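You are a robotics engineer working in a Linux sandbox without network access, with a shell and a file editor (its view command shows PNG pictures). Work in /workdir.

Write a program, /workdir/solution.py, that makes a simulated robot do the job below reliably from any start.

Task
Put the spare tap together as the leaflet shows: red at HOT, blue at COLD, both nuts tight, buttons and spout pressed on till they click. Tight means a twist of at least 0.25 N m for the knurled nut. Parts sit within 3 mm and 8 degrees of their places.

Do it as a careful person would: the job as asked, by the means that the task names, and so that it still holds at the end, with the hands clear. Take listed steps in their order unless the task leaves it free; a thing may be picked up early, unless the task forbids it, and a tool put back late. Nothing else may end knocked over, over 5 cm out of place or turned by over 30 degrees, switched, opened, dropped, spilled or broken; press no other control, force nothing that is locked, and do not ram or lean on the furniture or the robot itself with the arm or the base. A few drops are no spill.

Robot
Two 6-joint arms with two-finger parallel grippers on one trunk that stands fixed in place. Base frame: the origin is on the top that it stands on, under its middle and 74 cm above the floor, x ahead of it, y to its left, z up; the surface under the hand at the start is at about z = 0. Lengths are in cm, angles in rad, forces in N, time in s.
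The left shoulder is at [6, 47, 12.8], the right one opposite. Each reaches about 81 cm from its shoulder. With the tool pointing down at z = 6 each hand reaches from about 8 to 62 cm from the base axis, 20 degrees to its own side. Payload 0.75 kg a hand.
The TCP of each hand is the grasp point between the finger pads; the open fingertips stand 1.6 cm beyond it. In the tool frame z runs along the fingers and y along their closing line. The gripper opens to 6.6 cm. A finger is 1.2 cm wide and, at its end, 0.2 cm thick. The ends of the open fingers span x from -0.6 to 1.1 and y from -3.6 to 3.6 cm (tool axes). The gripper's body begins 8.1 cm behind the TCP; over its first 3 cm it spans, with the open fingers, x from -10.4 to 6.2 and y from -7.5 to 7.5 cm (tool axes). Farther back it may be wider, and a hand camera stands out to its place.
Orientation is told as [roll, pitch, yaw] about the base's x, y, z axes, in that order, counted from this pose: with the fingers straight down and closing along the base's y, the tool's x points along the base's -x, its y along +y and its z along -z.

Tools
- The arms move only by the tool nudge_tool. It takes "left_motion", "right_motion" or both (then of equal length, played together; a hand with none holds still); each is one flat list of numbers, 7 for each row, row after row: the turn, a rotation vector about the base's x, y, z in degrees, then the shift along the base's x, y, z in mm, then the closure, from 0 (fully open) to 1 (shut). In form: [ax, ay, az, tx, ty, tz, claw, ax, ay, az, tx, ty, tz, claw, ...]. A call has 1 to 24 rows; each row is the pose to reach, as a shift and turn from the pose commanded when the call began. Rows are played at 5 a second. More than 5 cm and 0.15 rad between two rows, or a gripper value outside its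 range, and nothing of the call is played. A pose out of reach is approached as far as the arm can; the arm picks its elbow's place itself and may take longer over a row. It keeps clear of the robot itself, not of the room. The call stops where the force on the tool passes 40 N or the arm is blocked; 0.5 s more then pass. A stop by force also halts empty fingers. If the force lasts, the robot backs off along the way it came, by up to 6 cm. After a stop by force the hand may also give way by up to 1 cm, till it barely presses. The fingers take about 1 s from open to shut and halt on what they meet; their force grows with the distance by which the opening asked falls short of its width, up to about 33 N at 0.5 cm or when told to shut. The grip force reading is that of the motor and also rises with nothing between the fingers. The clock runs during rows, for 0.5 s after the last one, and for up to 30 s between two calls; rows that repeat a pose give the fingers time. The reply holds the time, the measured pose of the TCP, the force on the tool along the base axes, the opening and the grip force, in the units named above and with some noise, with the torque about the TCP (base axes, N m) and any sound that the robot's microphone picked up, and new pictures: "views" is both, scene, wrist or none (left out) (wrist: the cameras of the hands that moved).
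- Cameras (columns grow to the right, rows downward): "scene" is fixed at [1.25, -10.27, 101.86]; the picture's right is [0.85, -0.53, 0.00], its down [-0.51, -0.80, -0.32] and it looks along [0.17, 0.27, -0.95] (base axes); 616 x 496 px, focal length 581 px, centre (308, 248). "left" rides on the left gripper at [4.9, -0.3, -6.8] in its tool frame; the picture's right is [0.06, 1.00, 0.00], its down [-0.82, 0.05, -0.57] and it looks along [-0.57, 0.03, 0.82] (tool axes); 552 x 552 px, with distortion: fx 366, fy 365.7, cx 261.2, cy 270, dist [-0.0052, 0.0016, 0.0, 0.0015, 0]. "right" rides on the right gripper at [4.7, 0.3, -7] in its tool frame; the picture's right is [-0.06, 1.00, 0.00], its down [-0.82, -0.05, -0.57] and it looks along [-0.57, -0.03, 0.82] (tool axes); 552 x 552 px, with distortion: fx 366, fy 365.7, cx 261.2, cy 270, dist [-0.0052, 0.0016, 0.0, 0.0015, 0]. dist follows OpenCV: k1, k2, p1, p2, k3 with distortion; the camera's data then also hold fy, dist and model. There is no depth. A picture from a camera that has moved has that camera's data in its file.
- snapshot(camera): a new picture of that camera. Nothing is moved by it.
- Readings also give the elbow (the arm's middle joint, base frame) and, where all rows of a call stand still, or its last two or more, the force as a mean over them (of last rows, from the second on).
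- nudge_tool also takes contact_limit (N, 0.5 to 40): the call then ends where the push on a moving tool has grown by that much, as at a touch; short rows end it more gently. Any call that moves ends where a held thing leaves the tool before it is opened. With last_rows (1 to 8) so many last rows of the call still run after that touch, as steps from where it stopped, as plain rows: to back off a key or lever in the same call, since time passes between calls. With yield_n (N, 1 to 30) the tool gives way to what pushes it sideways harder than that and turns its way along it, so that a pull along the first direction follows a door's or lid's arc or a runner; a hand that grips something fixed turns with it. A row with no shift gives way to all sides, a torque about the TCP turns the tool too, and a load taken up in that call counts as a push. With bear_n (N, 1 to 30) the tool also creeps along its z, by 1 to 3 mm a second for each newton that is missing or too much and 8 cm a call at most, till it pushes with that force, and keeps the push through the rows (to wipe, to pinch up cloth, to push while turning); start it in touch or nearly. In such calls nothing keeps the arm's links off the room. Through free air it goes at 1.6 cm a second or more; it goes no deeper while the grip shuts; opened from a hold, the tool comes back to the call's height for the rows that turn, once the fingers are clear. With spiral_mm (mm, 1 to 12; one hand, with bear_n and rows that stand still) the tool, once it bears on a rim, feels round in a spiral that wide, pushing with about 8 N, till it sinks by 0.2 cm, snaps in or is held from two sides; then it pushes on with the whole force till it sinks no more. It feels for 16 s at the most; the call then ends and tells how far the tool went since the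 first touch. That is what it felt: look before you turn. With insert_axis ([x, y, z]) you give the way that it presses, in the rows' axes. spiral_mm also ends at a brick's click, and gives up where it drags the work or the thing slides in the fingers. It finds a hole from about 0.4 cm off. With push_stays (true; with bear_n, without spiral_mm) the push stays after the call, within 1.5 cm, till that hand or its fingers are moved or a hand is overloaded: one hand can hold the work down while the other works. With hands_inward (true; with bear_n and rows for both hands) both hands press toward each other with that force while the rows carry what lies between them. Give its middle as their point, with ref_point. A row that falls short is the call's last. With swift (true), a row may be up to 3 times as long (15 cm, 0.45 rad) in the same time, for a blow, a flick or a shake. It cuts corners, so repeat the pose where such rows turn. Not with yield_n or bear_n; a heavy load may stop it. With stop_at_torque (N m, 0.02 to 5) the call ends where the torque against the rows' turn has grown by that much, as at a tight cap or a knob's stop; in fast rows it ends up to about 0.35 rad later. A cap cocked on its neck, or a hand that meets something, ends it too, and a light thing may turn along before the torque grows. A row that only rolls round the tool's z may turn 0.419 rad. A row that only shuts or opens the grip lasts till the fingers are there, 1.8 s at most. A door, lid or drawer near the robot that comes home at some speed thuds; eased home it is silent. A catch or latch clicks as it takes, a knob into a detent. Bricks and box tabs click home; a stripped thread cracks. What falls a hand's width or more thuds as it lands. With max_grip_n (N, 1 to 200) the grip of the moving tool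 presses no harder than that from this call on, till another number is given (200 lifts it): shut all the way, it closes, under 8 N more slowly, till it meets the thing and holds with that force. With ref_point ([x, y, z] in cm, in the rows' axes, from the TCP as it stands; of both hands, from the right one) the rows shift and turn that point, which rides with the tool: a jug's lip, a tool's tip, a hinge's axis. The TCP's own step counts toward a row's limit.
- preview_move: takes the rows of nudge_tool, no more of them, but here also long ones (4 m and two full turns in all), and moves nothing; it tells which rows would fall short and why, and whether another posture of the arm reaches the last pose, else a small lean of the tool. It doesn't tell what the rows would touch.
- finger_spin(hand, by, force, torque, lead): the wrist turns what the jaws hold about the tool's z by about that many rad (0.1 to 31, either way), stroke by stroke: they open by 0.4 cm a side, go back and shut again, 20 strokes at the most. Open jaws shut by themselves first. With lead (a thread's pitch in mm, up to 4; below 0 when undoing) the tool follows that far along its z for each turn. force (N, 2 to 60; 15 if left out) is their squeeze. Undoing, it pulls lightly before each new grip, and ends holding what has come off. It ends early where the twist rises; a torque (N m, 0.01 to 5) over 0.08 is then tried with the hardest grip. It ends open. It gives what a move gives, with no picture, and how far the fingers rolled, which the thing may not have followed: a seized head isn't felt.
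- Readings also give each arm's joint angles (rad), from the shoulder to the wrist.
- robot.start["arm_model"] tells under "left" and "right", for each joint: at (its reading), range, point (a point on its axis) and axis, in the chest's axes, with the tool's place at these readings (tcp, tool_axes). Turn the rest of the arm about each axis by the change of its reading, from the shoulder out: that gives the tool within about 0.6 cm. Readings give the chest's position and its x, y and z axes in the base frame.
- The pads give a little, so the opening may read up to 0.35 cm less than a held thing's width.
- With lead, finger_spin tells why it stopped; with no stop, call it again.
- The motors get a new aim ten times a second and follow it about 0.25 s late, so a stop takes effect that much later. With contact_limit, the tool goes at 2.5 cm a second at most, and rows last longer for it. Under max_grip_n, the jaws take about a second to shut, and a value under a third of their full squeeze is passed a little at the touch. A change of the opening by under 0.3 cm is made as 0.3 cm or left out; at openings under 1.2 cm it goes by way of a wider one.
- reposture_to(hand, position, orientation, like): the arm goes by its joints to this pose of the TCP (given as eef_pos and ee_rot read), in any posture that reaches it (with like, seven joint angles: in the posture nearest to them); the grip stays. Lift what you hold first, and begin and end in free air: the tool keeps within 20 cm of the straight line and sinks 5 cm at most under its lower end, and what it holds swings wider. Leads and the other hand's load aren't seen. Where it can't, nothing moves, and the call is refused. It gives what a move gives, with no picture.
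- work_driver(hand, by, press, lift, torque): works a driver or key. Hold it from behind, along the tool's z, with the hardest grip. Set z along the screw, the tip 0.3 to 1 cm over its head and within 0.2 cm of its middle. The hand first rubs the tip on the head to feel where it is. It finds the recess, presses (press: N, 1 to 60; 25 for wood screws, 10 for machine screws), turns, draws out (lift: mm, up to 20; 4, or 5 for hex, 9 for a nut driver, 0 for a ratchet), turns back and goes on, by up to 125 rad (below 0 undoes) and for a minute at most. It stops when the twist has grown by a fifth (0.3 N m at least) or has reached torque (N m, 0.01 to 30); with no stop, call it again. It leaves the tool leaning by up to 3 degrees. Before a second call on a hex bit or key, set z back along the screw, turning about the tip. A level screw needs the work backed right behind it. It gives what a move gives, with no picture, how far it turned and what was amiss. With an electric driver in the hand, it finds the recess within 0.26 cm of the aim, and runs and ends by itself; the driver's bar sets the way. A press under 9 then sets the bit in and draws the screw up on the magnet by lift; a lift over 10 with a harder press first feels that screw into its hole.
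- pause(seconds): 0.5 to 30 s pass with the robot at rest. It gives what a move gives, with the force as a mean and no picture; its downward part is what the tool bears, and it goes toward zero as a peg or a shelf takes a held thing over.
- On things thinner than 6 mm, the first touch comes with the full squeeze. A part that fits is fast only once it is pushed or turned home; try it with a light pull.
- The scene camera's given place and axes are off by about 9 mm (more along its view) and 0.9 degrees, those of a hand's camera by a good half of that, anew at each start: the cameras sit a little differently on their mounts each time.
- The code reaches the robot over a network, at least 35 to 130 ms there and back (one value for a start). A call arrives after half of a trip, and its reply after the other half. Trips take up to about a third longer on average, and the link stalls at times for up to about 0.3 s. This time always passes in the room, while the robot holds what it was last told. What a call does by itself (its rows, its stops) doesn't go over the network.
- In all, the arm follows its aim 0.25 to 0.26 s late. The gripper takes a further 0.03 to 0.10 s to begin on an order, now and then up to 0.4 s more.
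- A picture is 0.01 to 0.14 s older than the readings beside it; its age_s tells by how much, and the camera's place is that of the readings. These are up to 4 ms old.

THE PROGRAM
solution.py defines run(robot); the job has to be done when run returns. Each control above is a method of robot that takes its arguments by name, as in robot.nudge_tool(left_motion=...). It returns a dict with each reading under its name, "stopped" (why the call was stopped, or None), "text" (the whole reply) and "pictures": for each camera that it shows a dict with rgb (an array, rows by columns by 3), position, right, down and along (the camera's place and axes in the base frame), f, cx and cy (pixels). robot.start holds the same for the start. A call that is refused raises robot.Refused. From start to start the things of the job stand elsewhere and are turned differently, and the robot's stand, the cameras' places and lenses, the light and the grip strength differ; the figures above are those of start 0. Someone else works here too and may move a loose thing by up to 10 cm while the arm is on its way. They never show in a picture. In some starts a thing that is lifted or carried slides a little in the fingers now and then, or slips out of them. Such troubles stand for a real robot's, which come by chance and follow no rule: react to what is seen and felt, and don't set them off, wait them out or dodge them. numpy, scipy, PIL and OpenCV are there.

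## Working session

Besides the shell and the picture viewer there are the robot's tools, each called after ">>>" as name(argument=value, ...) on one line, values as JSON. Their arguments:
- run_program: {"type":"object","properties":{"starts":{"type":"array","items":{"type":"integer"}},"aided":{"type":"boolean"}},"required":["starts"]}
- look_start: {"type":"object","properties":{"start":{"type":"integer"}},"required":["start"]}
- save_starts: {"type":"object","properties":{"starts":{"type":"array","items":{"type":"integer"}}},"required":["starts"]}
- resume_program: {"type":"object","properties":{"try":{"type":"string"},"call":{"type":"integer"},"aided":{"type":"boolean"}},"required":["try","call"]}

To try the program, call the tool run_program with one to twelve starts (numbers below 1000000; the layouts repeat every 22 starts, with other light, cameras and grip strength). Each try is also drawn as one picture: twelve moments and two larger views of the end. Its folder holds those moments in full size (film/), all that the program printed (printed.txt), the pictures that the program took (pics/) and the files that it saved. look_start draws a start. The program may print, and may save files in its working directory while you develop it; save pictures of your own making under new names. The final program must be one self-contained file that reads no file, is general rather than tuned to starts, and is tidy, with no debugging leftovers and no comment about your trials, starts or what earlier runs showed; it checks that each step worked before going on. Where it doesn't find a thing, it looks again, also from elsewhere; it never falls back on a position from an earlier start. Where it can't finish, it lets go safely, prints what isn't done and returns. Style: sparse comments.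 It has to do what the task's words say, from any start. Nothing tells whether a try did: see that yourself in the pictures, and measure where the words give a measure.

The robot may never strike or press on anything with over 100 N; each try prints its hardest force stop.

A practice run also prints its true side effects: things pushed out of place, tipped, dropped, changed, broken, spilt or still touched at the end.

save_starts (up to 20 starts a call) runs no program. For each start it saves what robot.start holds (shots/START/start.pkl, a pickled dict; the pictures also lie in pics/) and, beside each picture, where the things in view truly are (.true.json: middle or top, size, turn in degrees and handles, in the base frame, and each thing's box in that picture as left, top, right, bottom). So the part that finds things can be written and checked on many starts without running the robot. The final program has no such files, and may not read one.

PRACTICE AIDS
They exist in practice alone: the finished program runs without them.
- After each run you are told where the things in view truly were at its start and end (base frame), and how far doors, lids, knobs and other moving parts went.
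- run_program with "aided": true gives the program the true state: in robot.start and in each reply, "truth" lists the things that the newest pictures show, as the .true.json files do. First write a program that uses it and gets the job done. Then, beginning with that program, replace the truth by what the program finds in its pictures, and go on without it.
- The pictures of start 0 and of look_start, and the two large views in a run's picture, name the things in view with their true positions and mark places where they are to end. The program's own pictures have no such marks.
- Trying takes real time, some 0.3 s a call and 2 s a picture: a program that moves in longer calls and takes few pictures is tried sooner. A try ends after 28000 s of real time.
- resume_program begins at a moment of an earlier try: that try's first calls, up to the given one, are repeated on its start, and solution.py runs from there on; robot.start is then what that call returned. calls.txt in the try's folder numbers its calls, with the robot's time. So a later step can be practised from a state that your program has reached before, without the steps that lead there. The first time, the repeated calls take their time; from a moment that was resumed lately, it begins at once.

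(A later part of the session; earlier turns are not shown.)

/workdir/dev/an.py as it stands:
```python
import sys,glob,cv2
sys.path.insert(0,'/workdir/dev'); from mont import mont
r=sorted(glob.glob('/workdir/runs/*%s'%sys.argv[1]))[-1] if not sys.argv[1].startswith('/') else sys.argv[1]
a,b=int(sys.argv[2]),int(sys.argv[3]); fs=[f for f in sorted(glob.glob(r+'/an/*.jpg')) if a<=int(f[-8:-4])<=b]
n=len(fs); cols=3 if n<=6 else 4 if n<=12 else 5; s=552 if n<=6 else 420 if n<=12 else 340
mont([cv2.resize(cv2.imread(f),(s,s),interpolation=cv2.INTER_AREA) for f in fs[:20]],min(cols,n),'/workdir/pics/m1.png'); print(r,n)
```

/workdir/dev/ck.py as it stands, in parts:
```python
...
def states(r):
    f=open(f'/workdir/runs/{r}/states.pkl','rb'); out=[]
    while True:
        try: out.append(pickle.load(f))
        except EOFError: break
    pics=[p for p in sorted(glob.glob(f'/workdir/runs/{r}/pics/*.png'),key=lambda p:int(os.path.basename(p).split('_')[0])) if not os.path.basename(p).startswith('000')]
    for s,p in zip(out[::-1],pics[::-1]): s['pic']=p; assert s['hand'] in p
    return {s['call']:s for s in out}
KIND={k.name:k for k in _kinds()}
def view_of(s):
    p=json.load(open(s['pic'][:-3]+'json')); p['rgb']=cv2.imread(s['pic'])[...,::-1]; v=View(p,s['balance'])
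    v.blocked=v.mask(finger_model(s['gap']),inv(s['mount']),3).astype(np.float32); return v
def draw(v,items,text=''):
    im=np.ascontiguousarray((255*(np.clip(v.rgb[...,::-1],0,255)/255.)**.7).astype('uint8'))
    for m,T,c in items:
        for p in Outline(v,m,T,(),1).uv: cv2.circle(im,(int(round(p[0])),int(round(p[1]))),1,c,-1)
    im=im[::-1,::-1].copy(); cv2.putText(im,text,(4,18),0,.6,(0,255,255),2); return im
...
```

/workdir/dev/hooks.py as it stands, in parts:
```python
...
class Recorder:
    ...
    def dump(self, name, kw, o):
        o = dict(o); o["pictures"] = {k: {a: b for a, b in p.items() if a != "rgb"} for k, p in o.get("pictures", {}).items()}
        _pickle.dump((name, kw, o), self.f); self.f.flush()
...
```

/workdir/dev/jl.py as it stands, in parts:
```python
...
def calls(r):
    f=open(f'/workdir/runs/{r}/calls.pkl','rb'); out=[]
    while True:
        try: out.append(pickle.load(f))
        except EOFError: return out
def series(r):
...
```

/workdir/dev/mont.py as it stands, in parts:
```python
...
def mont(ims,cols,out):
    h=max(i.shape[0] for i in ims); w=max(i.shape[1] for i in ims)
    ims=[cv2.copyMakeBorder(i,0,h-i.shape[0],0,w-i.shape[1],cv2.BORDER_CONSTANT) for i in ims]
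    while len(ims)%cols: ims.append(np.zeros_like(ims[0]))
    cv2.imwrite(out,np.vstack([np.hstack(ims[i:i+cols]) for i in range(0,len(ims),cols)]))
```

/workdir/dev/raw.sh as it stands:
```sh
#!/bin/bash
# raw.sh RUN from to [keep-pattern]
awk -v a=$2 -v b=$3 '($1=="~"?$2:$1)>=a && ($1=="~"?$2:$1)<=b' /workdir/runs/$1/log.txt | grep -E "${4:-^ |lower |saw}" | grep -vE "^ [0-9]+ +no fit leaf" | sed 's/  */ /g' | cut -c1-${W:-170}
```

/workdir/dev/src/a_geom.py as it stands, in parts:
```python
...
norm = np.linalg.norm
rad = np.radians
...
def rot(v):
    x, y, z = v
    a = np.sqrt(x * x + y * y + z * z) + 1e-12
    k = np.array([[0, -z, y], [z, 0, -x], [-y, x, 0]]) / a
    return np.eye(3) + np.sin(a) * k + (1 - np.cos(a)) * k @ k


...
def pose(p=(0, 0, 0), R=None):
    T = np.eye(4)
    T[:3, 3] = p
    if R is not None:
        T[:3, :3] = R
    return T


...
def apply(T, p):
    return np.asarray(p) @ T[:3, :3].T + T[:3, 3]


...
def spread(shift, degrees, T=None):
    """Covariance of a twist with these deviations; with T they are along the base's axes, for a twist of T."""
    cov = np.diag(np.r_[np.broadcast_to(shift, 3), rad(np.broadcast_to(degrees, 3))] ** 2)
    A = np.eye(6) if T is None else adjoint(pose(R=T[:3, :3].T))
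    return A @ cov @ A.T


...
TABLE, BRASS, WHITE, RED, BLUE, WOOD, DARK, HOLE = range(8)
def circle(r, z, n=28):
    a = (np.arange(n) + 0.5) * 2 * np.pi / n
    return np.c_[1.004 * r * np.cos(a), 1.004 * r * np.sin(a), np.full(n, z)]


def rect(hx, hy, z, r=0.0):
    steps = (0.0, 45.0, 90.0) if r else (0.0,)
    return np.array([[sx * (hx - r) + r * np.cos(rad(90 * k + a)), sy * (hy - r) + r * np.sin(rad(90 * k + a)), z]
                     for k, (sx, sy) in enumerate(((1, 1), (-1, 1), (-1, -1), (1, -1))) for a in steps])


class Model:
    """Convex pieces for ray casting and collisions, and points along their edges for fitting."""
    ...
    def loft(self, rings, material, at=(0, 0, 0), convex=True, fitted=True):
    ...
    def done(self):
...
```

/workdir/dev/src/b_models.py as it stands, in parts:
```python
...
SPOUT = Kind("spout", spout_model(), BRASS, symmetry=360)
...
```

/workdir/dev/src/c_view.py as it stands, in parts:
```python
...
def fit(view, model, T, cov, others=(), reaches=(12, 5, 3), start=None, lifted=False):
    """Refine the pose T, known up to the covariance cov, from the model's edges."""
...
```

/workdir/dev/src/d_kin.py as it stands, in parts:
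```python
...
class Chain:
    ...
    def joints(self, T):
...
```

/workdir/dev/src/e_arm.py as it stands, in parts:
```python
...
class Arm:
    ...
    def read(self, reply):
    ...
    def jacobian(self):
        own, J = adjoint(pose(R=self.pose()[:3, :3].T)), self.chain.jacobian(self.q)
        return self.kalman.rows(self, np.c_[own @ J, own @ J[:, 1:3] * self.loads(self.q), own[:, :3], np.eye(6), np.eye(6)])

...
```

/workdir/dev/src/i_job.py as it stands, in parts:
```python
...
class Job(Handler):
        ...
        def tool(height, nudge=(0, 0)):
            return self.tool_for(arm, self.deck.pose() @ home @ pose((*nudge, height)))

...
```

View /workdir/pics/m1.png

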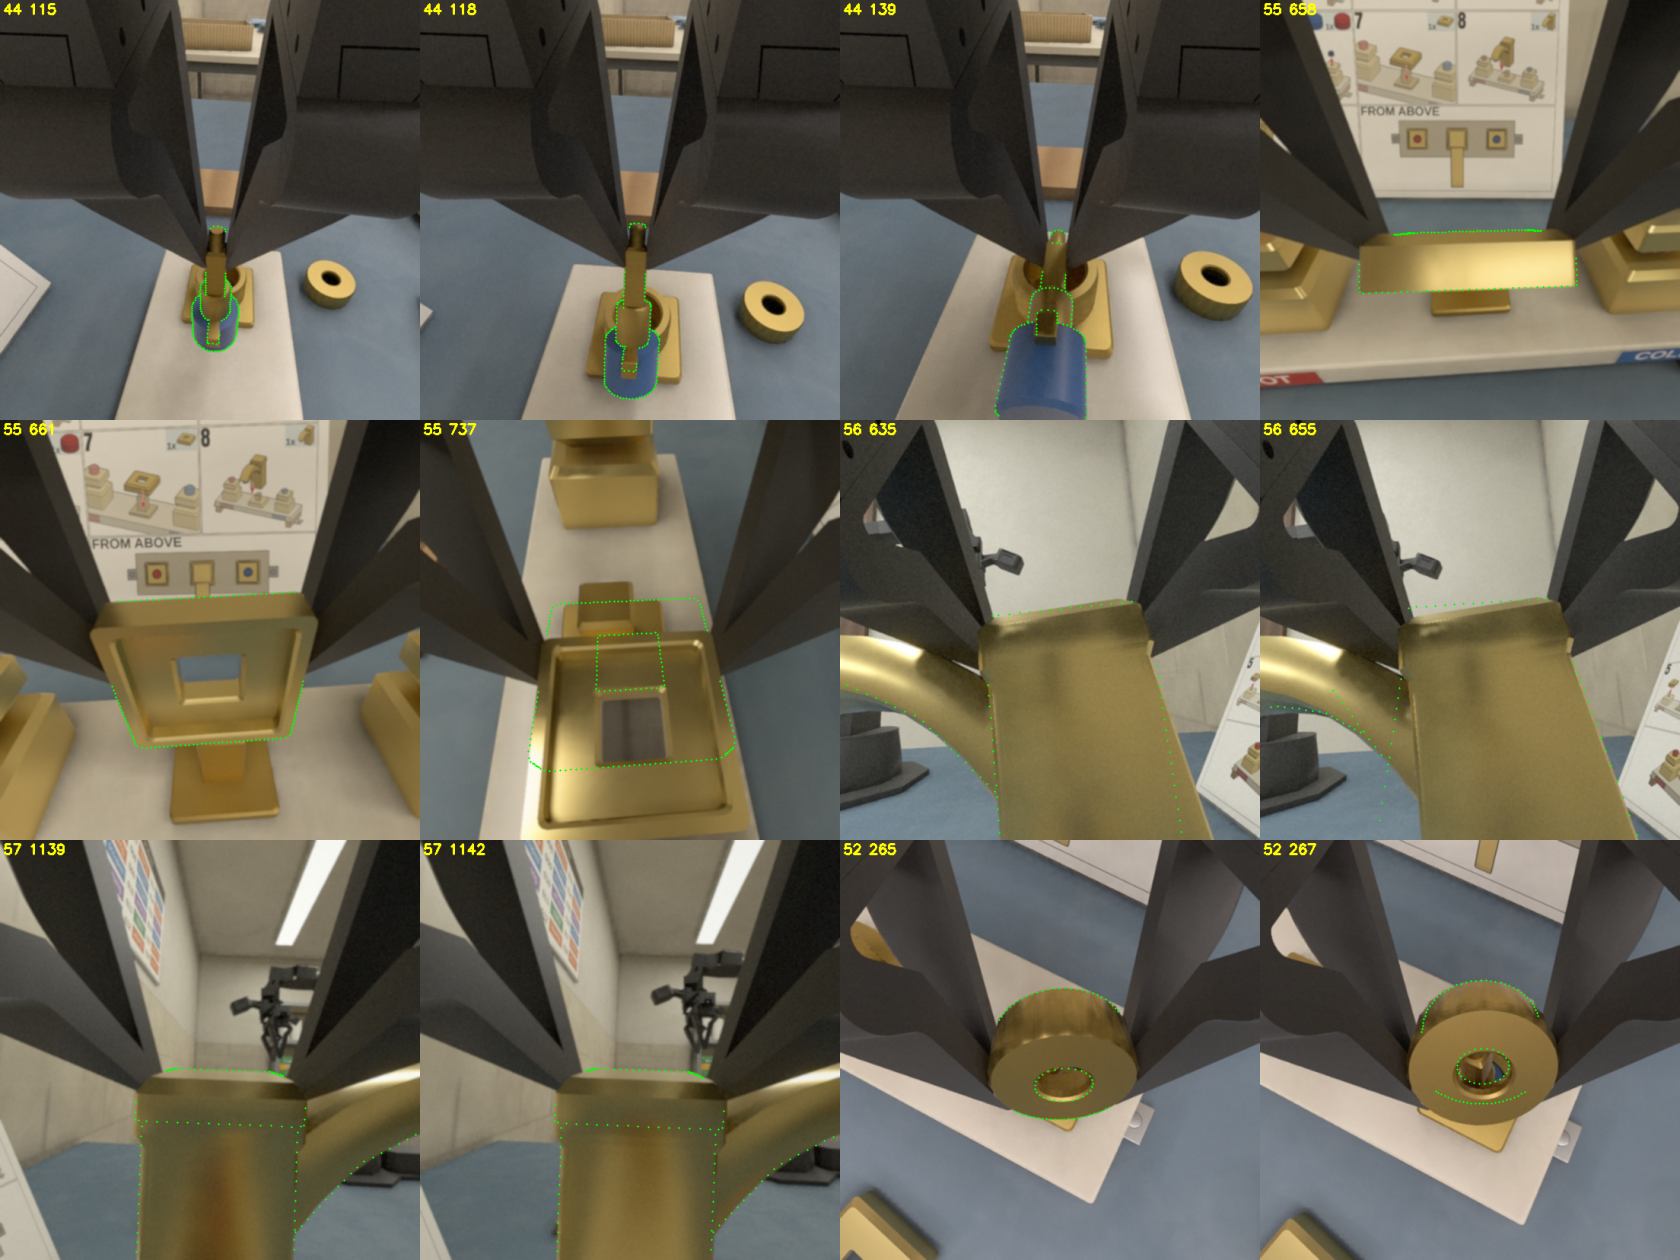

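```bash
cd /workdir; grep -n "plan spout" runs/017_start56/log.txt | cut -c1-150; W=190 dev/raw.sh 017_start56 596 625 "spout [qv]|spout [mlr]|adjust|gap|held"; python dev/an.py 017_start56 596 622
```

```text
1039: 592 plan spout [ 42.13 -25.96   2.64] 6 22 cost 1.3 ('right', -52, array([40.56, 10.55,  5.27]), True)
1565: 785 plan spout [38.94  5.95  3.57] 3 22 cost 2.5 ('left', -60, array([40.55, 10.49,  5.26]), True)
2282: 973 plan spout [37.97  5.16  2.1 ] 0 22 cost inf None
2306: 975 plan spout [37.96  5.16  2.1 ] 0 22 cost inf None
2328: 977 plan spout [37.96  5.16  2.1 ] 0 22 cost inf None
~ 597 saw spout q 0.46 n 55 chi 7 d 13 [-0.75 -0.73 0.57 0.1 0.07 -0.87]
~ 598 right adjust [-2.05 -0.18 0.71 -0.46 0.58 -0.72] want [ 0. -4.86 8.9 0.76 0. 14.71] got [-0.36 -0.7 0.65 1.29 -0.46 8.7 ] lag [ -1.9 53.59 -8.72 -6.57 0.65 -12.01] [ 6.6 1.6 -3.1]
~ 599 right adjust [-2.08 -0.33 0.48 -0.27 0.45 -0.27] want [ 0. -4.43 8.8 0. 0. 6.33] got [ 0.54 -2.75 7.48 3.45 -1.47 12.83] lag [-1.36 53.12 -7.42 -3.12 -0.81 -3.71] [ 5.8 0.1 -2.4]
~ 600 right adjust [-0.44 -1.03 0.55 -0.01 0.02 0.39] want [ 0. 0. 0. -4.41 2.73 -5.46] got [ 0.15 -4.52 5.81 -3.83 0.53 -14.34] lag [ -1.21 48.6 -1.61 4.57 -10.2 -1.88] [ 7.9 2. -2.9]
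~ 602 right adjust [-4.81 1.36 -5.04 -0.19 0.81 0.24] want [ 5.49 0. 21.53 0. -14.48 0. ] got [ 1.5 -4.1 11.22 0.2 -12.71 -1.78] lag [ -7.99 41.43 -17.33 -4.86 7.78 -2.54] [ 9.4 -1.8 2.4]
~ 603 right adjust [-3.93 0.8 -3.48 -0.17 1.11 0.32] want [ 3.79 0. 15.88 0. -8.33 0. ] got [ 0.05 -6.12 8.09 -0.11 -9.93 -0.47] lag [-10.54 35.3 -22.03 -4.97 5.64 -3.01] [10.5 -2.8 5.5]
~ 604 right adjust [-3.93 0.76 -3.54 -0.16 1.54 0.48] want [ 3.71 0. 15.99 0. -8.35 -0.99] got [ 0.4 -12.01 15.5 -0.88 -16.74 -2.29] lag [-12.73 23.29 -20.19 -5.84 -2.27 -0.52] [15.6 -2.2 7.
~ 605 right adjust [-3.48 0.81 -3.97 -0.15 2.29 0.64] want [ 3.62 0. 16.31 0. -11.01 0. ] got [ -0.25 -11.8 16.26 0.5 -18.43 -4.89] lag [-15.61 11.49 -20.09 -5.34 -7.16 -5.41] [14.4 -2.9 10.
 605 pick spout right [ 0.45 0.44 -5.36 -1.49 -2.81 -0.4 ] [14.4 -2.9 10. ]
 606 gap 4.37 32.7
 609 saw spout q 0.56 n 46 chi 57 d 11 [ 0.99 -3.21 -1.03 -5.57 -0.47 -1.99]
 609 held True [ 0.64 -0.39 7.12 1.92 5.55 0.89] 4.37
~ 612 saw spout q 0.46 n 37 chi 3 d 11 [-0.74 0.69 -0.33 0.56 0.64 0.35]
 612 held True [ 0.92 -0.52 7.13 1.57 5.13 1.13] 4.37
 615 no fit spout vis 0.51 bare 0.00 q 0.20 n 14 d 11
~ 615 saw spout q 0.69 n 42 chi 0 d 11 [ 0.04 0.64 0.11 0.56 0.01 -0.25]
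 615 held True [-1.24 -0.67 4.3 1.26 13.42 1.01] 4.37
~ 616 right adjust [ 2.52 22.01 10.47 10.21 -0.71 -0.83] want [ -17.37 -44.24 127.77 249.81 -129.52 -227.05] got [ -18.84 -45.5 148.73 239.32 -104.43 -207.8 ] lag [ 2.53 52.11 0.88 -16.59 20
~ 617 right adjust [ 0.83 14.96 10.5 3.54 -1.75 1.53] want [ 0. 0. 6.51 113.98 -10.08 -127.61] got [ -6.41 -0.07 16.42 90.49 -16.36 -135. ] lag [ -3.88 52.03 4.51 -36.93 6.34 5.96] [ 0.5 -4.
~ 618 right adjust [-7.99 8.34 5.94 0.64 1.23 0.66] want [ 0. 0. 0. 65.57 20.11 -33.99] got [ -8.65 -1.22 1.62 54.94 24.5 -46.82] lag [-12.53 50.82 6.13 -40.51 -5.15 -4.66] [ 0.9 -5.4 -6.1]
~ 619 right adjust [-6.31 5.15 -0.97 -1.34 0.87 -0.38] want [ 16.1 0. 3.59 0. -20.31 19.77] got [ 10.71 -0.7 3.87 12.22 -27.51 18.62] lag [-19.83 50.11 1.81 -28.29 1.03 -6.8 ] [ 4.9 -2.9 -3.
~ 620 right adjust [-3.77 0.37 -1.6 -1.72 -0.11 1.06] want [ 8.32 0. 0. -20.05 0. 6.43] got [ 12.74 1.6 -2.72 -40.48 1.3 6.34] lag [-13.8 51.72 -0.91 -16.03 2.33 -6.55] [ 1.4 -1.3 -5. ]
~ 621 right adjust [ 0.87 0.39 3.51 -0.27 1.22 -0.21] want [ 0. -4.65 0. 0. -8.07 17.92] got [ 1.87 -0.69 -1.27 -10.44 -2.82 24.1 ] lag [-11.93 56.19 -2.18 -26.47 8.44 -0.34] [ 2.9 0.5 -6.2]
~ 622 right adjust [2.32 0.73 3.81 0.04 0.53 0.23] want [ 0. -5.54 0. 0. -8.93 4.14] got [ 1.5 -1.26 3.05 1.91 -7.34 9.3 ] lag [-10.43 59.23 0.87 -24.56 8.45 2.97] [ 2.3 -2. -4.8]
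~ 623 right adjust [2.84 0.41 3.94 0.02 0.07 0.77] want [ 0. -5.6 0. -1.13 -6.48 -7.78] got [ 2.48 -0.76 2.07 -5.8 -7.4 -4.3 ] lag [ -7.95 62.72 2.93 -14.58 7.05 2.67] [ 1.5 -0.8 -4.9]
~ 624 right lower 0.40 of 2.21 [-0.02 -0.13 1.92] F [-4.4 -9.5 5.2] gap 4.41
~ 625 right lower 0.80 of 2.21 [ 0.06 -0.19 1.9 ] F [-4. -9.5 6.6] gap 4.41
/workdir/runs/017_start56 4
```

View /workdir/pics/m1.png

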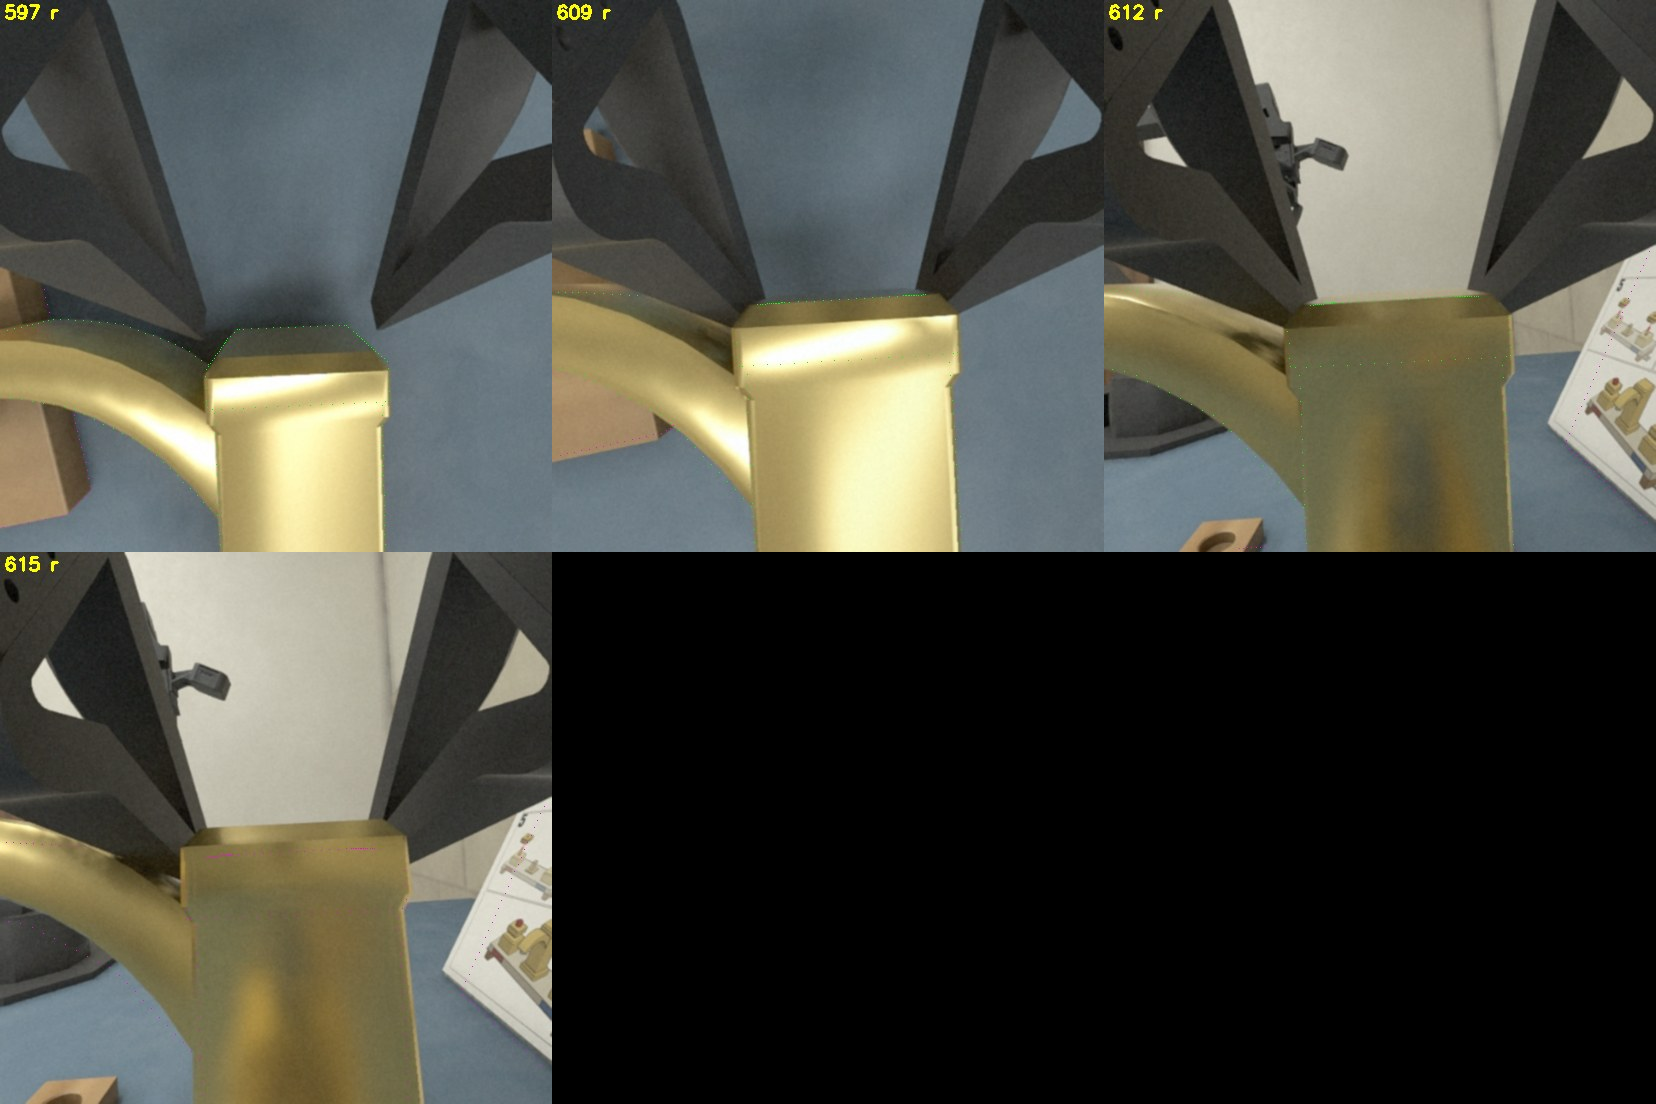

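```bash
cd /workdir; for s in 45 47 51; do n=$(grep "pick spout" runs/017_start$s/log.txt | tail -1 | awk '{print $1}'); e=$(grep "lowered spout" runs/017_start$s/log.txt | tail -1| awk '{print $1}'); echo == $s; python dev/jl.py 017_start$s $((n-3)) $e | sed 's/  */ /g' | cut -c1-175 | awk 'NR<24'; done
```

```text
== 45
692 l 2 daim [ 0. 0. 0. -6. -6.4 0. ] dq [-0.1 -0.4 -0.2 -3.9 -5.6 -1.7] lag [ 1.9 15.1 2.3 5. 3.5 -2.2] F [0.2 1.5 0.1]
693 l 6 daim [-23.6 34.1 32.2 -14.2 -62.2 15.9] dq [-23.4 29.7 16.9 -11.1 -54.8 11.5] lag [ 2.1 10.6 -13. 8.1 10.9 -6.6] F [ 0.9 -2.1 2. ]
694 l 2 daim [ 0. 0. 5.4 -7.9 -10. 5.7] dq [-1. 0.1 4.1 -3.8 -8.8 0.8] lag [ 1. 10.7 -14.3 12.1 12.1 -11.5] F [ 1.7 -0.8 2. ]
695 l 2 daim [-0. 0. 6.1 -2.1 -5.9 1.3] dq [ 0.5 0.5 7.4 -4.8 -5.2 6.1] lag [ 1.5 11.2 -13. 9.5 12.8 -6.7] F [ 2.1 -1.2 2.8]
696 l 7 daim [0. 0. 0. 0. 0. 0.] dq [ 0.1 0.3 0.8 -2.4 -0.7 3.3] lag [ 1.6 11.6 -12.2 7.1 12.1 -3.4] F [2.1 0.1 8.1]
697 l 8 daim [ 0. -77. -41.9 18.9 64. -38.2] dq [ -1.3 -19.5 -18.7 22.6 52.2 -40.3] lag [ 0.3 69. 11.1 10.8 0.3 -5.5] F [ 0.2 0.3 -9.4]
698 l 3 daim [ 0. -10.7 -16.5 18.5 43.3 -32.6] dq [ -0.4 -9.4 -18.6 20.5 44.5 -31.4] lag [-0.1 70.4 9. 12.8 1.6 -4.4] F [-0.3 1.1 -7.4]
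699 l 1 daim [0. 0. 0. 0. 0. 0.] dq [-0.2 -1. 0.2 0.1 -1. 0.3] lag [-0.4 69.4 9.2 12.8 0.5 -4. ] F [-0.8 -0.9 -9.3]
700 l 22 daim [ 516.3 -345. 336.5 -616.2 -391.5 3058.9] dq [ 511.6 -356.4 333.8 -615.4 -394.5 3067.2] lag [-5. 58. 6.5 13.7 -2.5 4.3] F [ 6.4 -5.2 -5.3]
701 l 1 daim [0. 0. 0. 0. 0. 0.] dq [-0.7 -1.7 2.5 -0.6 -3.5 -1. ] lag [-5.7 56.3 9. 13.1 -5.9 3.3] F [ 5. -4.2 -4.9]
702 l 6 daim [ -80.7 137.3 -100.1 -3.1 -63.3 -30.9] dq [-74.9 94.9 -90.9 5.7 -55.5 -32.5] lag [ 0.1 13.9 18.3 21.9 1.9 1.7] F [-4.9 5.7 -5.6]
703 l 3 daim [ 8.1 0. 12.8 -18.8 -0. 33.1] dq [ 2.2 1.9 -0.5 -20.9 -2. 29.5] lag [-5.9 15.8 5. 19.9 -0.1 -1.9] F [-0.6 -0.1 -3.4]
704 l 1 daim [ 0. 0. 0. -0. -0. 0.] dq [ 0.3 0.4 0.5 -0.7 -0.1 1.2] lag [-5.6 16.2 5.5 19.1 -0.2 -0.6] F [ 0. 0.7 -3.1]
705 l 2 daim [ 0. -0. 0. -2.5 0. -2.2] dq [-0.2 1.3 -1.8 3.3 -1.6 -3.7] lag [-5.7 17.5 3.7 24.9 -1.8 -2.1] F [-0.3 -0.7 -3.4]
706 l 2 daim [ 0. 0. 0. -8.3 0. -7.7] dq [ 0.6 -0.2 2.6 -11.5 -1. -3.2] lag [-5.1 17.3 6.3 21.7 -2.8 2.4] F [-1.6 1.2 -3.1]
707 l 2 daim [ 0. 0. 0. -5.8 0. -0. ] dq [ 0.6 1.4 -0.6 -17.4 1.4 4.2] lag [-4.5 18.7 5.7 10. -1.4 6.6] F [ 1.9 -1.2 -2.7]
708 l 2 daim [-0. 0. -0. 18.6 -0. -0.7] dq [-0.2 -0.9 0.6 19.7 -0.8 -6.7] lag [-4.7 17.9 6.3 11.1 -2.2 0.6] F [ 0.1 -1. -3.4]
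709 l 2 daim [ 0. -0. 0. -12. 0. 12.1] dq [ 0. 0.4 0.7 -3.8 -0.5 10.6] lag [-4.7 18.2 7. 19.3 -2.6 -1. ] F [ 1.1 1.1 -3.1]
710 l 2 daim [ 0. 0. 0. -5.3 0. -7.3] dq [ 0.4 0.1 1.4 -4. -0.3 -3.4] lag [-4.3 18.3 8.4 20.7 -3. 2.9] F [-0.4 0.1 -3.7]
711 l 2 daim [ 0. -0. 0. -4.7 0. -0. ] dq [ 0.2 0.7 -0.1 -0.6 0.2 -3.7] lag [-4.1 19.1 8.3 24.8 -2.7 -0.8] F [-0.9 1.6 -3.8]
712 l 2 daim [-0. -0. -0.7 0. 4. 10.5] dq [ 0.4 -0.2 1.2 -7.8 0.2 11.9] lag [-3.7 18.9 10.1 17. -6.5 0.6] F [-2. 1.8 -3.7]
713 l 5 daim [ -3.3 17.7 29.2 -16.2 -22. 16.4] dq [ 0. 13.6 16.8 -20.3 -11.6 25.9] lag [-0.4 14.7 -2.3 12.9 3.9 10.1] F [ 2.6 -0.7 -1.1]
714 l 2 daim [ 0. 4.8 6.4 -9.9 -3.6 15.4] dq [ 0.9 6.2 3.7 -9. -1. 13.3] lag [ 0.4 16.1 -5. 13.9 6.4 8.1] F [ 2.5 -1. -1.6]
== 47
751 r 2 daim [ 0. 0. 0. 12.9 -14.5 -11.3] dq [ -0. 5.1 -0.1 10.7 -7.6 -12.5] lag [-2.7 -0.4 3.5 -2.4 4.5 2.9] F [ 1.4 -0.9 1.7]
752 r 2 daim [-16.2 0. -0. 15.6 12.4 -14.5] dq [-11.2 1.2 -0.7 14.8 4.8 -16.3] lag [ 2.3 0.8 2.8 -3.2 -3.1 1.1] F [-0.4 -0.5 1.7]
753 r 2 daim [-0. 0. 0. 3.4 0. -1.8] dq [ 0.8 -0. -0. -1.3 1.2 1.2] lag [ 3.1 0.8 2.8 -7.9 -1.9 4. ] F [-2.3 -0.4 1.3]
754 r 2 daim [-0. -0. 0. 2.6 0. 0. ] dq [-0.5 0.6 -0.1 0.7 1.9 -0.9] lag [ 2.5 1.4 2.7 -9.8 -0.1 3.1] F [-1.2 -1.7 1.1]
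755 r 7 daim [0. 0. 0. 0. 0. 0.] dq [-0.4 1.2 -0.6 4.6 0.9 -0.7] lag [ 2.1 2.6 2.2 -5.2 0.9 2.4] F [-0.6 -1.1 5.1]
756 r 7 daim [ -0. -82.7 -38.7 -22.4 71. 48. ] dq [ -1.5 -41. -23.6 -20.2 63.7 42.1] lag [ 0.7 44.3 17.3 -3.1 -6.4 -3.4] F [-0.8 -0.8 -8. ]
757 r 3 daim [ -0. -27.3 -22.7 -15. 51.5 32.5] dq [ 0.2 -29.6 -21.1 -21.5 50.7 31.6] lag [ 0.9 42. 18.9 -9.7 -7.3 -4.3] F [-0.5 -0.1 -8.8]
758 r 1 daim [0. 0. 0. 0. 0. 0.] dq [-0.7 -0.3 -0.8 0.3 0.4 -0.2] lag [ 0.2 41.7 18.2 -9.4 -6.8 -4.5] F [-0.6 -0.8 -7.2]
759 r 24 daim [ -174.3 35.3 -427.3 436.3 -178.4 -1801.3] dq [ -168.9 3.8 -430.8 419.3 -166.4 -1793.3] lag [ 5.7 10.2 14.7 -26.4 5.1 3.5] F [-4. -2.8 -6.1]
760 r 8 daim [ -43.6 69.8 91.7 182.5 -219.6 -630.5] dq [ -47.5 70.6 80. 185.1 -217.5 -632.8] lag [ 1.8 11. 3. -23.8 7.3 1.3] F [-0.1 0.1 -2.4]
761 r 1 daim [ 0. 0. 0. -0. -0. 0.] dq [ 0.3 0.6 -0.7 -2.6 0.1 2.9] lag [ 2.1 11.6 2.3 -26.4 7.3 4.2] F [ 1.1 0.6 -2.6]
762 r 5 daim [ 80. 95. -107.1 0.5 -69. 33.9] dq [ 75.4 94. -89.1 3.8 -72.8 31.6] lag [ -2.5 10.5 20.3 -23.2 3.5 2. ] F [-3.4 -3.8 -3.9]
763 r 3 daim [ -0. -44.2 36.8 17.1 -8.9 -32.3] dq [ -0.7 1.3 18. 19.9 -9.6 -43.5] lag [ -3.2 56. 1.6 -20.4 2.8 -9.2] F [ 8.2 5.4 -7.6]
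764 r 1 daim [ 0. 0. 0. 0. -0. 0.] dq [-0.2 -0.2 0.3 0.1 0.1 -0.2] lag [ -3.4 55.8 1.9 -20.3 2.9 -9.4] F [ 7.6 5.1 -7.1]
765 r 2 daim [-0. -1. 0. 7. -4.2 0. ] dq [-0.2 -0.4 4.3 8.4 -5.2 -0.4] lag [ -3.6 56.5 6.1 -18.8 1.9 -9.8] F [ 6.9 5. -5.5]
766 r 2 daim [ -0. -14. 0. 12.5 -0. -21.6] dq [ 0.9 -11.5 3.4 13.5 -1.1 -16.7] lag [ -2.7 59. 9.5 -17.8 0.8 -4.9] F [ 5.5 5.1 -5.7]
767 r 2 daim [-0. -7.1 0. 3.9 -6.7 8.9] dq [ 0.7 -8.1 1.6 3.5 -4. 9.2] lag [ -2.1 58. 11.1 -18.1 3.5 -4.6] F [ 5. 4.1 -6.3]
768 r 2 daim [-0. -2. 0. 1. -3.2 0. ] dq [ 0. -1. -1.2 -3.2 0.7 3.1] lag [ -2. 59.1 9.9 -22.4 7.4 -1.5] F [ 4.4 4. -6.3]
769 r 2 daim [-0. -0. 0. 1.9 -2.9 0. ] dq [ 0.2 -1.1 -0.1 -1. -8.7 1.6] lag [ -1.8 58. 9.8 -25.3 1.6 0.2] F [ 5.5 4.1 -5.9]
770 r 2 daim [-0. -0. 0. 1.5 9.5 -0. ] dq [-0.3 -2.9 2.9 11. 3.7 -6.3] lag [ -2.1 55.1 12.7 -15.8 -4.3 -6.1] F [ 6.7 4.8 -6. ]
771 r 2 daim [ 0. 0. -0. -22.1 -0. -0. ] dq [ 0. 0.4 -2.9 -26.1 1.8 7.8] lag [ -2.1 55.5 9.7 -19.8 -2.4 1.7] F [ 5.4 4.4 -5.6]
772 r 2 daim [-0. -0. 0. 16.2 0. -0.7] dq [ 0.3 -1.4 2.9 12.9 2.5 -0.9] lag [ -1.8 54.1 12.6 -23.1 0.1 1.5] F [ 4.3 3. -5.4]
773 r 10 daim [ -1.6 72.6 23.9 6.8 -6.8 -10.8] dq [ -4.1 24.6 16.3 18.7 -5.6 -33.6] lag [ -4.2 6.1 5.1 -11.2 1.3 -21.3] F [ 2.6 0.5 -1.1]
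== 51
630 r 2 daim [-6.7 0. -0. 9.6 2.1 -8.7] dq [-6.1 -0.7 1. 7.6 -0.8 -3.1] lag [ 2.4 31.4 3.8 -1.8 -9.7 4.4] F [ 4.9 1.3 -1. ]
631 r 6 daim [ 0. 47.8 62.8 0. -70.7 -1.8] dq [ -0.1 18.5 59.1 1.3 -63.9 -3.3] lag [ 2.3 2.1 0.2 -0.5 -3. 2.8] F [1.4 0.8 2.3]
632 r 2 daim [ 0. -0. 8.7 0. -9.4 -0. ] dq [ 0.2 -0.6 10.9 -0. -9.4 0. ] lag [ 2.5 1.5 2.4 -0.5 -2.9 2.9] F [1.8 0. 1.6]
633 r 2 daim [ 0. -0. -0. -2.4 8. 0. ] dq [-0.7 1.1 0.5 -0.3 3.7 -1.7] lag [ 1.8 2.6 2.9 1.6 -7.2 1.2] F [0.5 0.6 1.2]
634 r 7 daim [0. 0. 0. 0. 0. 0.] dq [-1. 1. -0.7 2.2 1.9 0.9] lag [ 0.8 3.6 2.2 3.8 -5.3 2.1] F [0.6 2.4 4. ]
635 r 7 daim [ -0. -82.5 -27.9 0. 74.1 0. ] dq [ -0.8 -45.9 -13.3 -3.1 68. 0.8] lag [ 0. 40.2 16.9 0.8 -11.4 2.9] F [-1.1 -0.1 -7.3]
636 r 3 daim [ -0. -33.4 -12.6 -0. 54.8 0. ] dq [ 0.3 -34.6 -11.9 -0.8 51.6 0.5] lag [ 0.3 39. 17.5 0. -14.7 3.4] F [-0.5 -0.3 -8.5]
637 r 1 daim [0. 0. 0. 0. 0. 0.] dq [ 0. 0.6 -1.6 0. 1.1 0.1] lag [ 0.4 39.5 15.9 0. -13.6 3.5] F [-0.5 0.9 -8.4]
638 r 24 daim [ 254.3 -474.3 129.8 642.8 -216.1 -754.9] dq [ 250.7 -482.1 114.7 621.6 -198.2 -754. ] lag [ -3.3 31.7 0.8 -21.2 4.3 4.4] F [ 5.1 2.7 -3.2]
639 r 16 daim [ 259.5 271.6 -22.3 569.9 -632.6 -662.5] dq [ 263.6 253. -22.3 576.8 -630.6 -668.2] lag [ 0.8 13.1 0.7 -14.3 6.3 -1.3] F [ 0.8 0.8 -2.7]
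640 r 1 daim [ 0. -0. 0. -0. -0. 0.] dq [-0.3 0.4 1. 1.4 0.1 -1.1] lag [ 0.5 13.5 1.7 -12.9 6.4 -2.4] F [-0.4 0.7 -0.9]
641 r 5 daim [ 69.3 110.5 -69.7 94.4 -70. -70.7] dq [ 67.9 104.5 -49.2 84.6 -73. -66.8] lag [ -0.9 7.5 22.2 -22.7 3.3 1.5] F [-3.4 -5.2 -4.7]
642 r 3 daim [ -6.6 0. 12. 28. -5.3 -35.2] dq [ -0.7 3.5 -2.7 28.1 -8. -27.6] lag [ 5. 11. 7.4 -22.6 0.6 9.1] F [-1.2 -1.4 -2.5]
643 r 1 daim [ 0. 0. 0. -0. -0. 0.] dq [-0.4 0.3 0.4 0.7 0.2 -1.1] lag [ 4.6 11.3 7.8 -21.9 0.8 8. ] F [-0.8 -0.1 -3.9]
644 r 2 daim [ 0. -0. -0. 1.1 -4. -9.6] dq [-1.3 0.5 0.2 0.5 -0.6 -7.5] lag [ 3.3 11.8 8. -22.6 4.2 10.2] F [-0.7 -0.8 -3.4]
645 r 2 daim [-0. -0. 0. 17.1 -1.8 -7.1] dq [ -1.8 1.3 -1.2 16.4 -2.4 -11.1] lag [ 1.5 13.1 6.8 -23.2 3.6 6.2] F [-1. -0.8 -3.9]
646 r 2 daim [-0. 0. 0. 7. 0. 15.9] dq [ 0.2 -0.3 1.8 6.4 -2.8 7.8] lag [ 1.7 12.8 8.5 -23.8 0.8 -1.9] F [-1.8 -1.5 -3.8]
647 r 2 daim [-0. 0. 0. 5.5 0. 0. ] dq [-0.6 0.7 -0.9 16.6 0.6 -2.3] lag [ 1.1 13.5 7.7 -12.7 1.5 -4.3] F [ 0.6 -0.2 -3.4]
648 r 2 daim [ 0. -0. -0. -25.8 14.4 -19.2] dq [ -0.6 -0.4 3.2 -14.8 10.6 -27.2] lag [ 0.6 13. 10.9 -1.7 -2.3 -12.3] F [-0.4 1. -3.2]
649 r 2 daim [ -0. 0. 0. 24.7 -11. 0.7] dq [-0.7 0.3 0.2 17.5 -8.1 2. ] lag [ -0.1 13.3 11.1 -9. 0.6 -11. ] F [ 0.3 0.2 -2.9]
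650 r 2 daim [ 0. 0. -0. -13. 8.3 4.4] dq [ 0.8 -0.5 1. -14.1 1.1 8. ] lag [ 0.7 12.9 12. -10. -6.6 -7.4] F [-0.1 1.6 -3.6]
651 r 2 daim [-0. -0. 0. 10.8 0. 0. ] dq [ 0.3 1. -0.3 14.3 -0.9 -2.2] lag [ 1. 13.9 11.7 -6.4 -7.5 -9.6] F [-0.7 -0.5 -3.6]
652 r 4 daim [ 1.7 20.7 15.3 15.1 -11.4 -21.5] dq [ -0.8 17.9 11. 10.1 -1.1 -18. ] lag [ -1.5 11.1 7.4 -11.4 2.7 -6.2] F [ 1.1 0. -2.8]
```

```bash
cd /workdir; cat > dev/t11.py <<'E'
exec(open('/workdir/dev/jl.py').read().split("if __name__")[0])
import re
D=[]
for d in sorted(glob.glob('/workdir/runs/017*')):
    r=os.path.basename(d); L=open(d+'/log.txt').read()
    low={int(x) for x in re.findall(r'~ (\d+) \w+ lower',L)}; adj={int(x) for x in re.findall(r'~ (\d+) \w+ adjust',L)}
    C=calls(r); S=series(r)
    for h in('left','right'):
        seq=[]
        for s in S:
            if s['h']!=h: continue
            q=s['q']; ch=s['ch']; load=0.6*(np.sin(q[1]+ch.crank)+np.sin(q[1]+q[2]))
            kw=C[s['i']][1]
            free=s['i'] not in low and 'stop_at_torque' not in kw and C[s['i']][0]=='nudge_tool'
            way=np.sign(s['daim'])*(np.abs(s['daim'])>5e-4)
            if free and s['rows']>3:
                m=np.reshape(kw[h+'_motion'],(-1,7)); T1=ch.tool(s['aim']); 
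                R0=rot(rad(m[-1,:3])).T@T1[:3,:3]; p0=T1[:3,3]-m[-1,3:6]/10
                A=np.array([ch.joints(pose(p0+x[3:6]/10,rot(rad(x[:3]))@R0)) for x in m]); dA=np.diff(A,axis=0)
                last=A[-1]-A[max(len(A)-5,0)]; way=np.sign(last)*(np.abs(last)>.01)*(np.abs(dA[-4:]).sum(0)<np.abs(last)*1.05)
                if (np.abs(dA[-1])>1e-3).any(): free=False
            seq.append(dict(lag=(q-s['aim'])*1e3,way=way*free,moved=(s['dq']*way>.0025)|(s['rows']>3),scale=np.array([1,.1+.95*max(load,.1),1,1,1,1]),adj=s['i'] in adj,free=free,J=ch.jacobian(q),sync=C[s['i']][0]!='nudge_tool',big=norm(s['dq'])))
        D.append(seq)
pickle.dump(D,open('/tmp/D.pkl','wb'))
for k in(-1,1):
    print(k,[np.percentile([s['lag'][j]/s['scale'][j] for q in D for s in q if s['way'][j]==k and s['moved'][j]],[10,50,90]).round(0).tolist() for j in range(6)])
def ev(LAG,gb,gl,rng,gf,decay=1):
    E=[[] for _ in range(6)]
    for seq in D:
        lag=LAG.astype(float).copy(); b=np.zeros(6)
        for s in seq:
            if s['sync']: b*=0
            if s['big']>.5: b*=decay
            k=((s['way']>0).astype(int),range(6)); e=(s['lag']-lag[k]*s['scale']-b)*(s['way']!=0)
            for j in range(6):
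                if s['way'][j] and s['moved'][j] and s['adj']: E[j].append(e[j])
            g=1 if s['adj'] else gf
            b+=gb*g*e; lag[k]+=gl*g*e/s['scale']; lag=np.clip(lag,LAG-rng,LAG+rng)
    return np.array([np.sqrt(np.mean(np.square(e))) for e in E]),np.array([np.median(np.abs(e)) for e in E])
L0=np.array([[4,44,14,4,6,7],[-4,0,0,-5,-8,-6]]); L1=np.array([[3,48,15,2,4,3],[-4,5,-1,-2,-5,-3]])
print('old',*ev(L0,0,.7,99,0)); print('none',*ev(L1,0,0,99,0))
for gb,gl,rng,gf,dec in [(.5,0,0,0,1),(.5,0,0,1,1),(.3,0,0,1,1),(.7,0,0,1,1),(.5,.1,8,1,1),(.4,.2,8,1,1),(.3,.3,8,1,1),(.4,.2,8,1,.5),(.4,.1,8,1,.5),(.4,.2,8,.5,1),(.4,.2,4,1,1),(.2,.1,8,1,1)]: print(gb,gl,rng,gf,dec,*ev(L1,gb,gl,rng,gf,dec))
E
python dev/t11.py
```

```text
-1 [[-2.0, 3.0, 7.0], [34.0, 44.0, 53.0], [5.0, 14.0, 24.0], [-2.0, 2.0, 7.0], [-3.0, 3.0, 10.0], [-3.0, 3.0, 8.0]]
1 [[-12.0, -3.0, 1.0], [-4.0, 4.0, 11.0], [-8.0, -1.0, 7.0], [-7.0, -2.0, 2.0], [-12.0, -5.0, 2.0], [-10.0, -3.0, 2.0]]
old [3.4 4.4 6.2 4.  5.4 4.4] [1.5 2.  3.3 2.5 3.2 2.7]
none [4.9 6.8 7.6 4.8 6.1 4.5] [1.4 2.6 4.3 2.2 3.4 2.7]
0.5 0 0 0 1 [3.8 5.2 6.2 3.7 5.3 4.1] [1.4 2.  3.4 2.1 3.2 2.7]
0.5 0 0 1 1 [3.7 4.6 5.7 3.4 4.8 4.2] [1.6 2.2 3.1 2.1 2.9 2.8]
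0.3 0 0 1 1 [3.8 4.8 5.6 3.3 4.7 4. ] [1.6 2.3 3.2 1.9 2.8 2.6]
0.7 0 0 1 1 [3.7 4.8 5.9 3.6 5.1 4.6] [1.7 2.3 3.2 2.3 3.1 3.1]
0.5 0.1 8 1 1 [3.4 4.3 5.7 3.5 4.9 4.3] [1.5 2.  3.2 2.2 2.9 2.7]
0.4 0.2 8 1 1 [3.3 4.3 5.7 3.4 4.9 4.2] [1.5 2.1 3.1 2.3 2.9 2.6]
0.3 0.3 8 1 1 [3.3 4.4 5.7 3.4 4.9 4.2] [1.5 2.1 3.1 2.2 2.9 2.6]
0.4 0.2 8 1 0.5 [3.2 4.1 5.6 3.4 4.8 4.1] [1.4 2.  3.1 2.2 2.9 2.6]
0.4 0.1 8 1 0.5 [3.3 4.2 5.4 3.3 4.7 4. ] [1.4 2.  3.1 2.1 3.  2.6]
0.4 0.2 8 0.5 1 [3.2 4.1 5.5 3.5 4.8 4.1] [1.4 1.9 3.  2.2 3.  2.6]
0.4 0.2 4 1 1 [3.4 4.3 5.6 3.5 4.9 4.2] [1.4 2.1 3.1 2.3 2.9 2.6]
0.2 0.1 8 1 1 [3.6 4.5 5.5 3.4 4.6 3.9] [1.3 2.  3.  2.1 2.8 2.4]
```

```bash
cd /workdir; cat > dev/t12.py <<'E'
exec(open('/workdir/dev/ck.py').read())
from scipy.optimize import minimize
V=[]
for r in ('45','47','51','56','57','55','44'):
    n=0
    for c,s in states('017_start'+r).items():
        for name,T,seen,p in s['things']:
            d=norm(apply(T,SPOUT.model.centre))
            if name=='spout' and seen and d<24 and n<7:
                v=view_of(s); V.append((v,T,[(KIND[a].model,b) for a,b,_,_ in s['things'] if a!='spout'],r,c)); n+=1
print(len(V))
def mk(w,cw,z0,z1,top,tw,hw):
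    m = Model(0.25).loft([rect(w, w, 0, 0.2), rect(w, w, 9.0, 0.2)], BRASS)
    m.loft([rect(cw-.15, cw-.15, z0-.15, 0.2),rect(cw, cw, z0, 0.25), rect(cw, cw, z1, 0.25), rect(tw, tw, top, 0.1)], BRASS)
    outer = [(-1.9, 8.26), (-3.7, 9.61), (-5.6, 10.41), (-7.6, 10.63), (-9.5, 10.21), (-11.0, 9.26), (-12.15, 7.91)]
    inner = [(-1.9, 5.6), (-3.8, 7.76), (-5.6, 8.8), (-7.4, 9.17), (-9.0, 8.9), (-10.3, 8.14), (-11.11, 7.21)]
    m.loft([[(a, hw, b), (a, -hw, b), (c, -hw, d), (c, hw, d)] for (a, b), (c, d) in zip(outer, inner)], BRASS, convex=False)
    return m.loft([circle(0.65, 6.6, 8), circle(0.65, 7.7, 8)], DARK, (-10.7, 0, 0), fitted=False).done()
def sc(x):
    m=mk(*x); return np.mean([fit(v,m,T,spread(.1,1),o,(5,3)).quality for v,T,o,_,_ in V])
x=np.array([2.02,2.17,8.85,9.7,10,1.85,1.48]); print(np.mean([fit(v,SPOUT.model,T,spread(.1,1),o,(5,3)).quality for v,T,o,_,_ in V]))
best=sc(x); print(best)
for step in (.15,.07,.03,.03):
    for i in range(7):
        for sg in(1,-1):
            while True:
                y=x.copy(); y[i]+=sg*step; s=sc(y)
                if s>best+.001: best,x=s,y
                else: break
    print(x,best)
m=mk(*x); ims=[]
for v,T,o,r,c in V[::max(len(V)//12,1)][:12]:
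    f=fit(v,m,T,spread(.1,1),o,(5,3)); ims.append(cv2.resize(draw(v,[(m,f.T,(0,255,0))],'%s %d %.2f'%(r,c,f.quality)),(450,450),interpolation=cv2.INTER_AREA))
mont(ims,4,'/workdir/pics/m1.png')
E
python dev/t12.py
```

```text
36
0.6605106938179888
0.6598902514480378
[ 2.02  2.17  8.4   9.55 10.    1.85  1.48] 0.6892699065789761
[2.02 2.17 8.4  9.55 9.93 1.85 1.48] 0.6929399736048442
[2.02 2.2  8.4  9.55 9.93 1.88 1.48] 0.6968154684299818
[2.02 2.2  8.4  9.52 9.96 1.88 1.48] 0.6993982108324787
```

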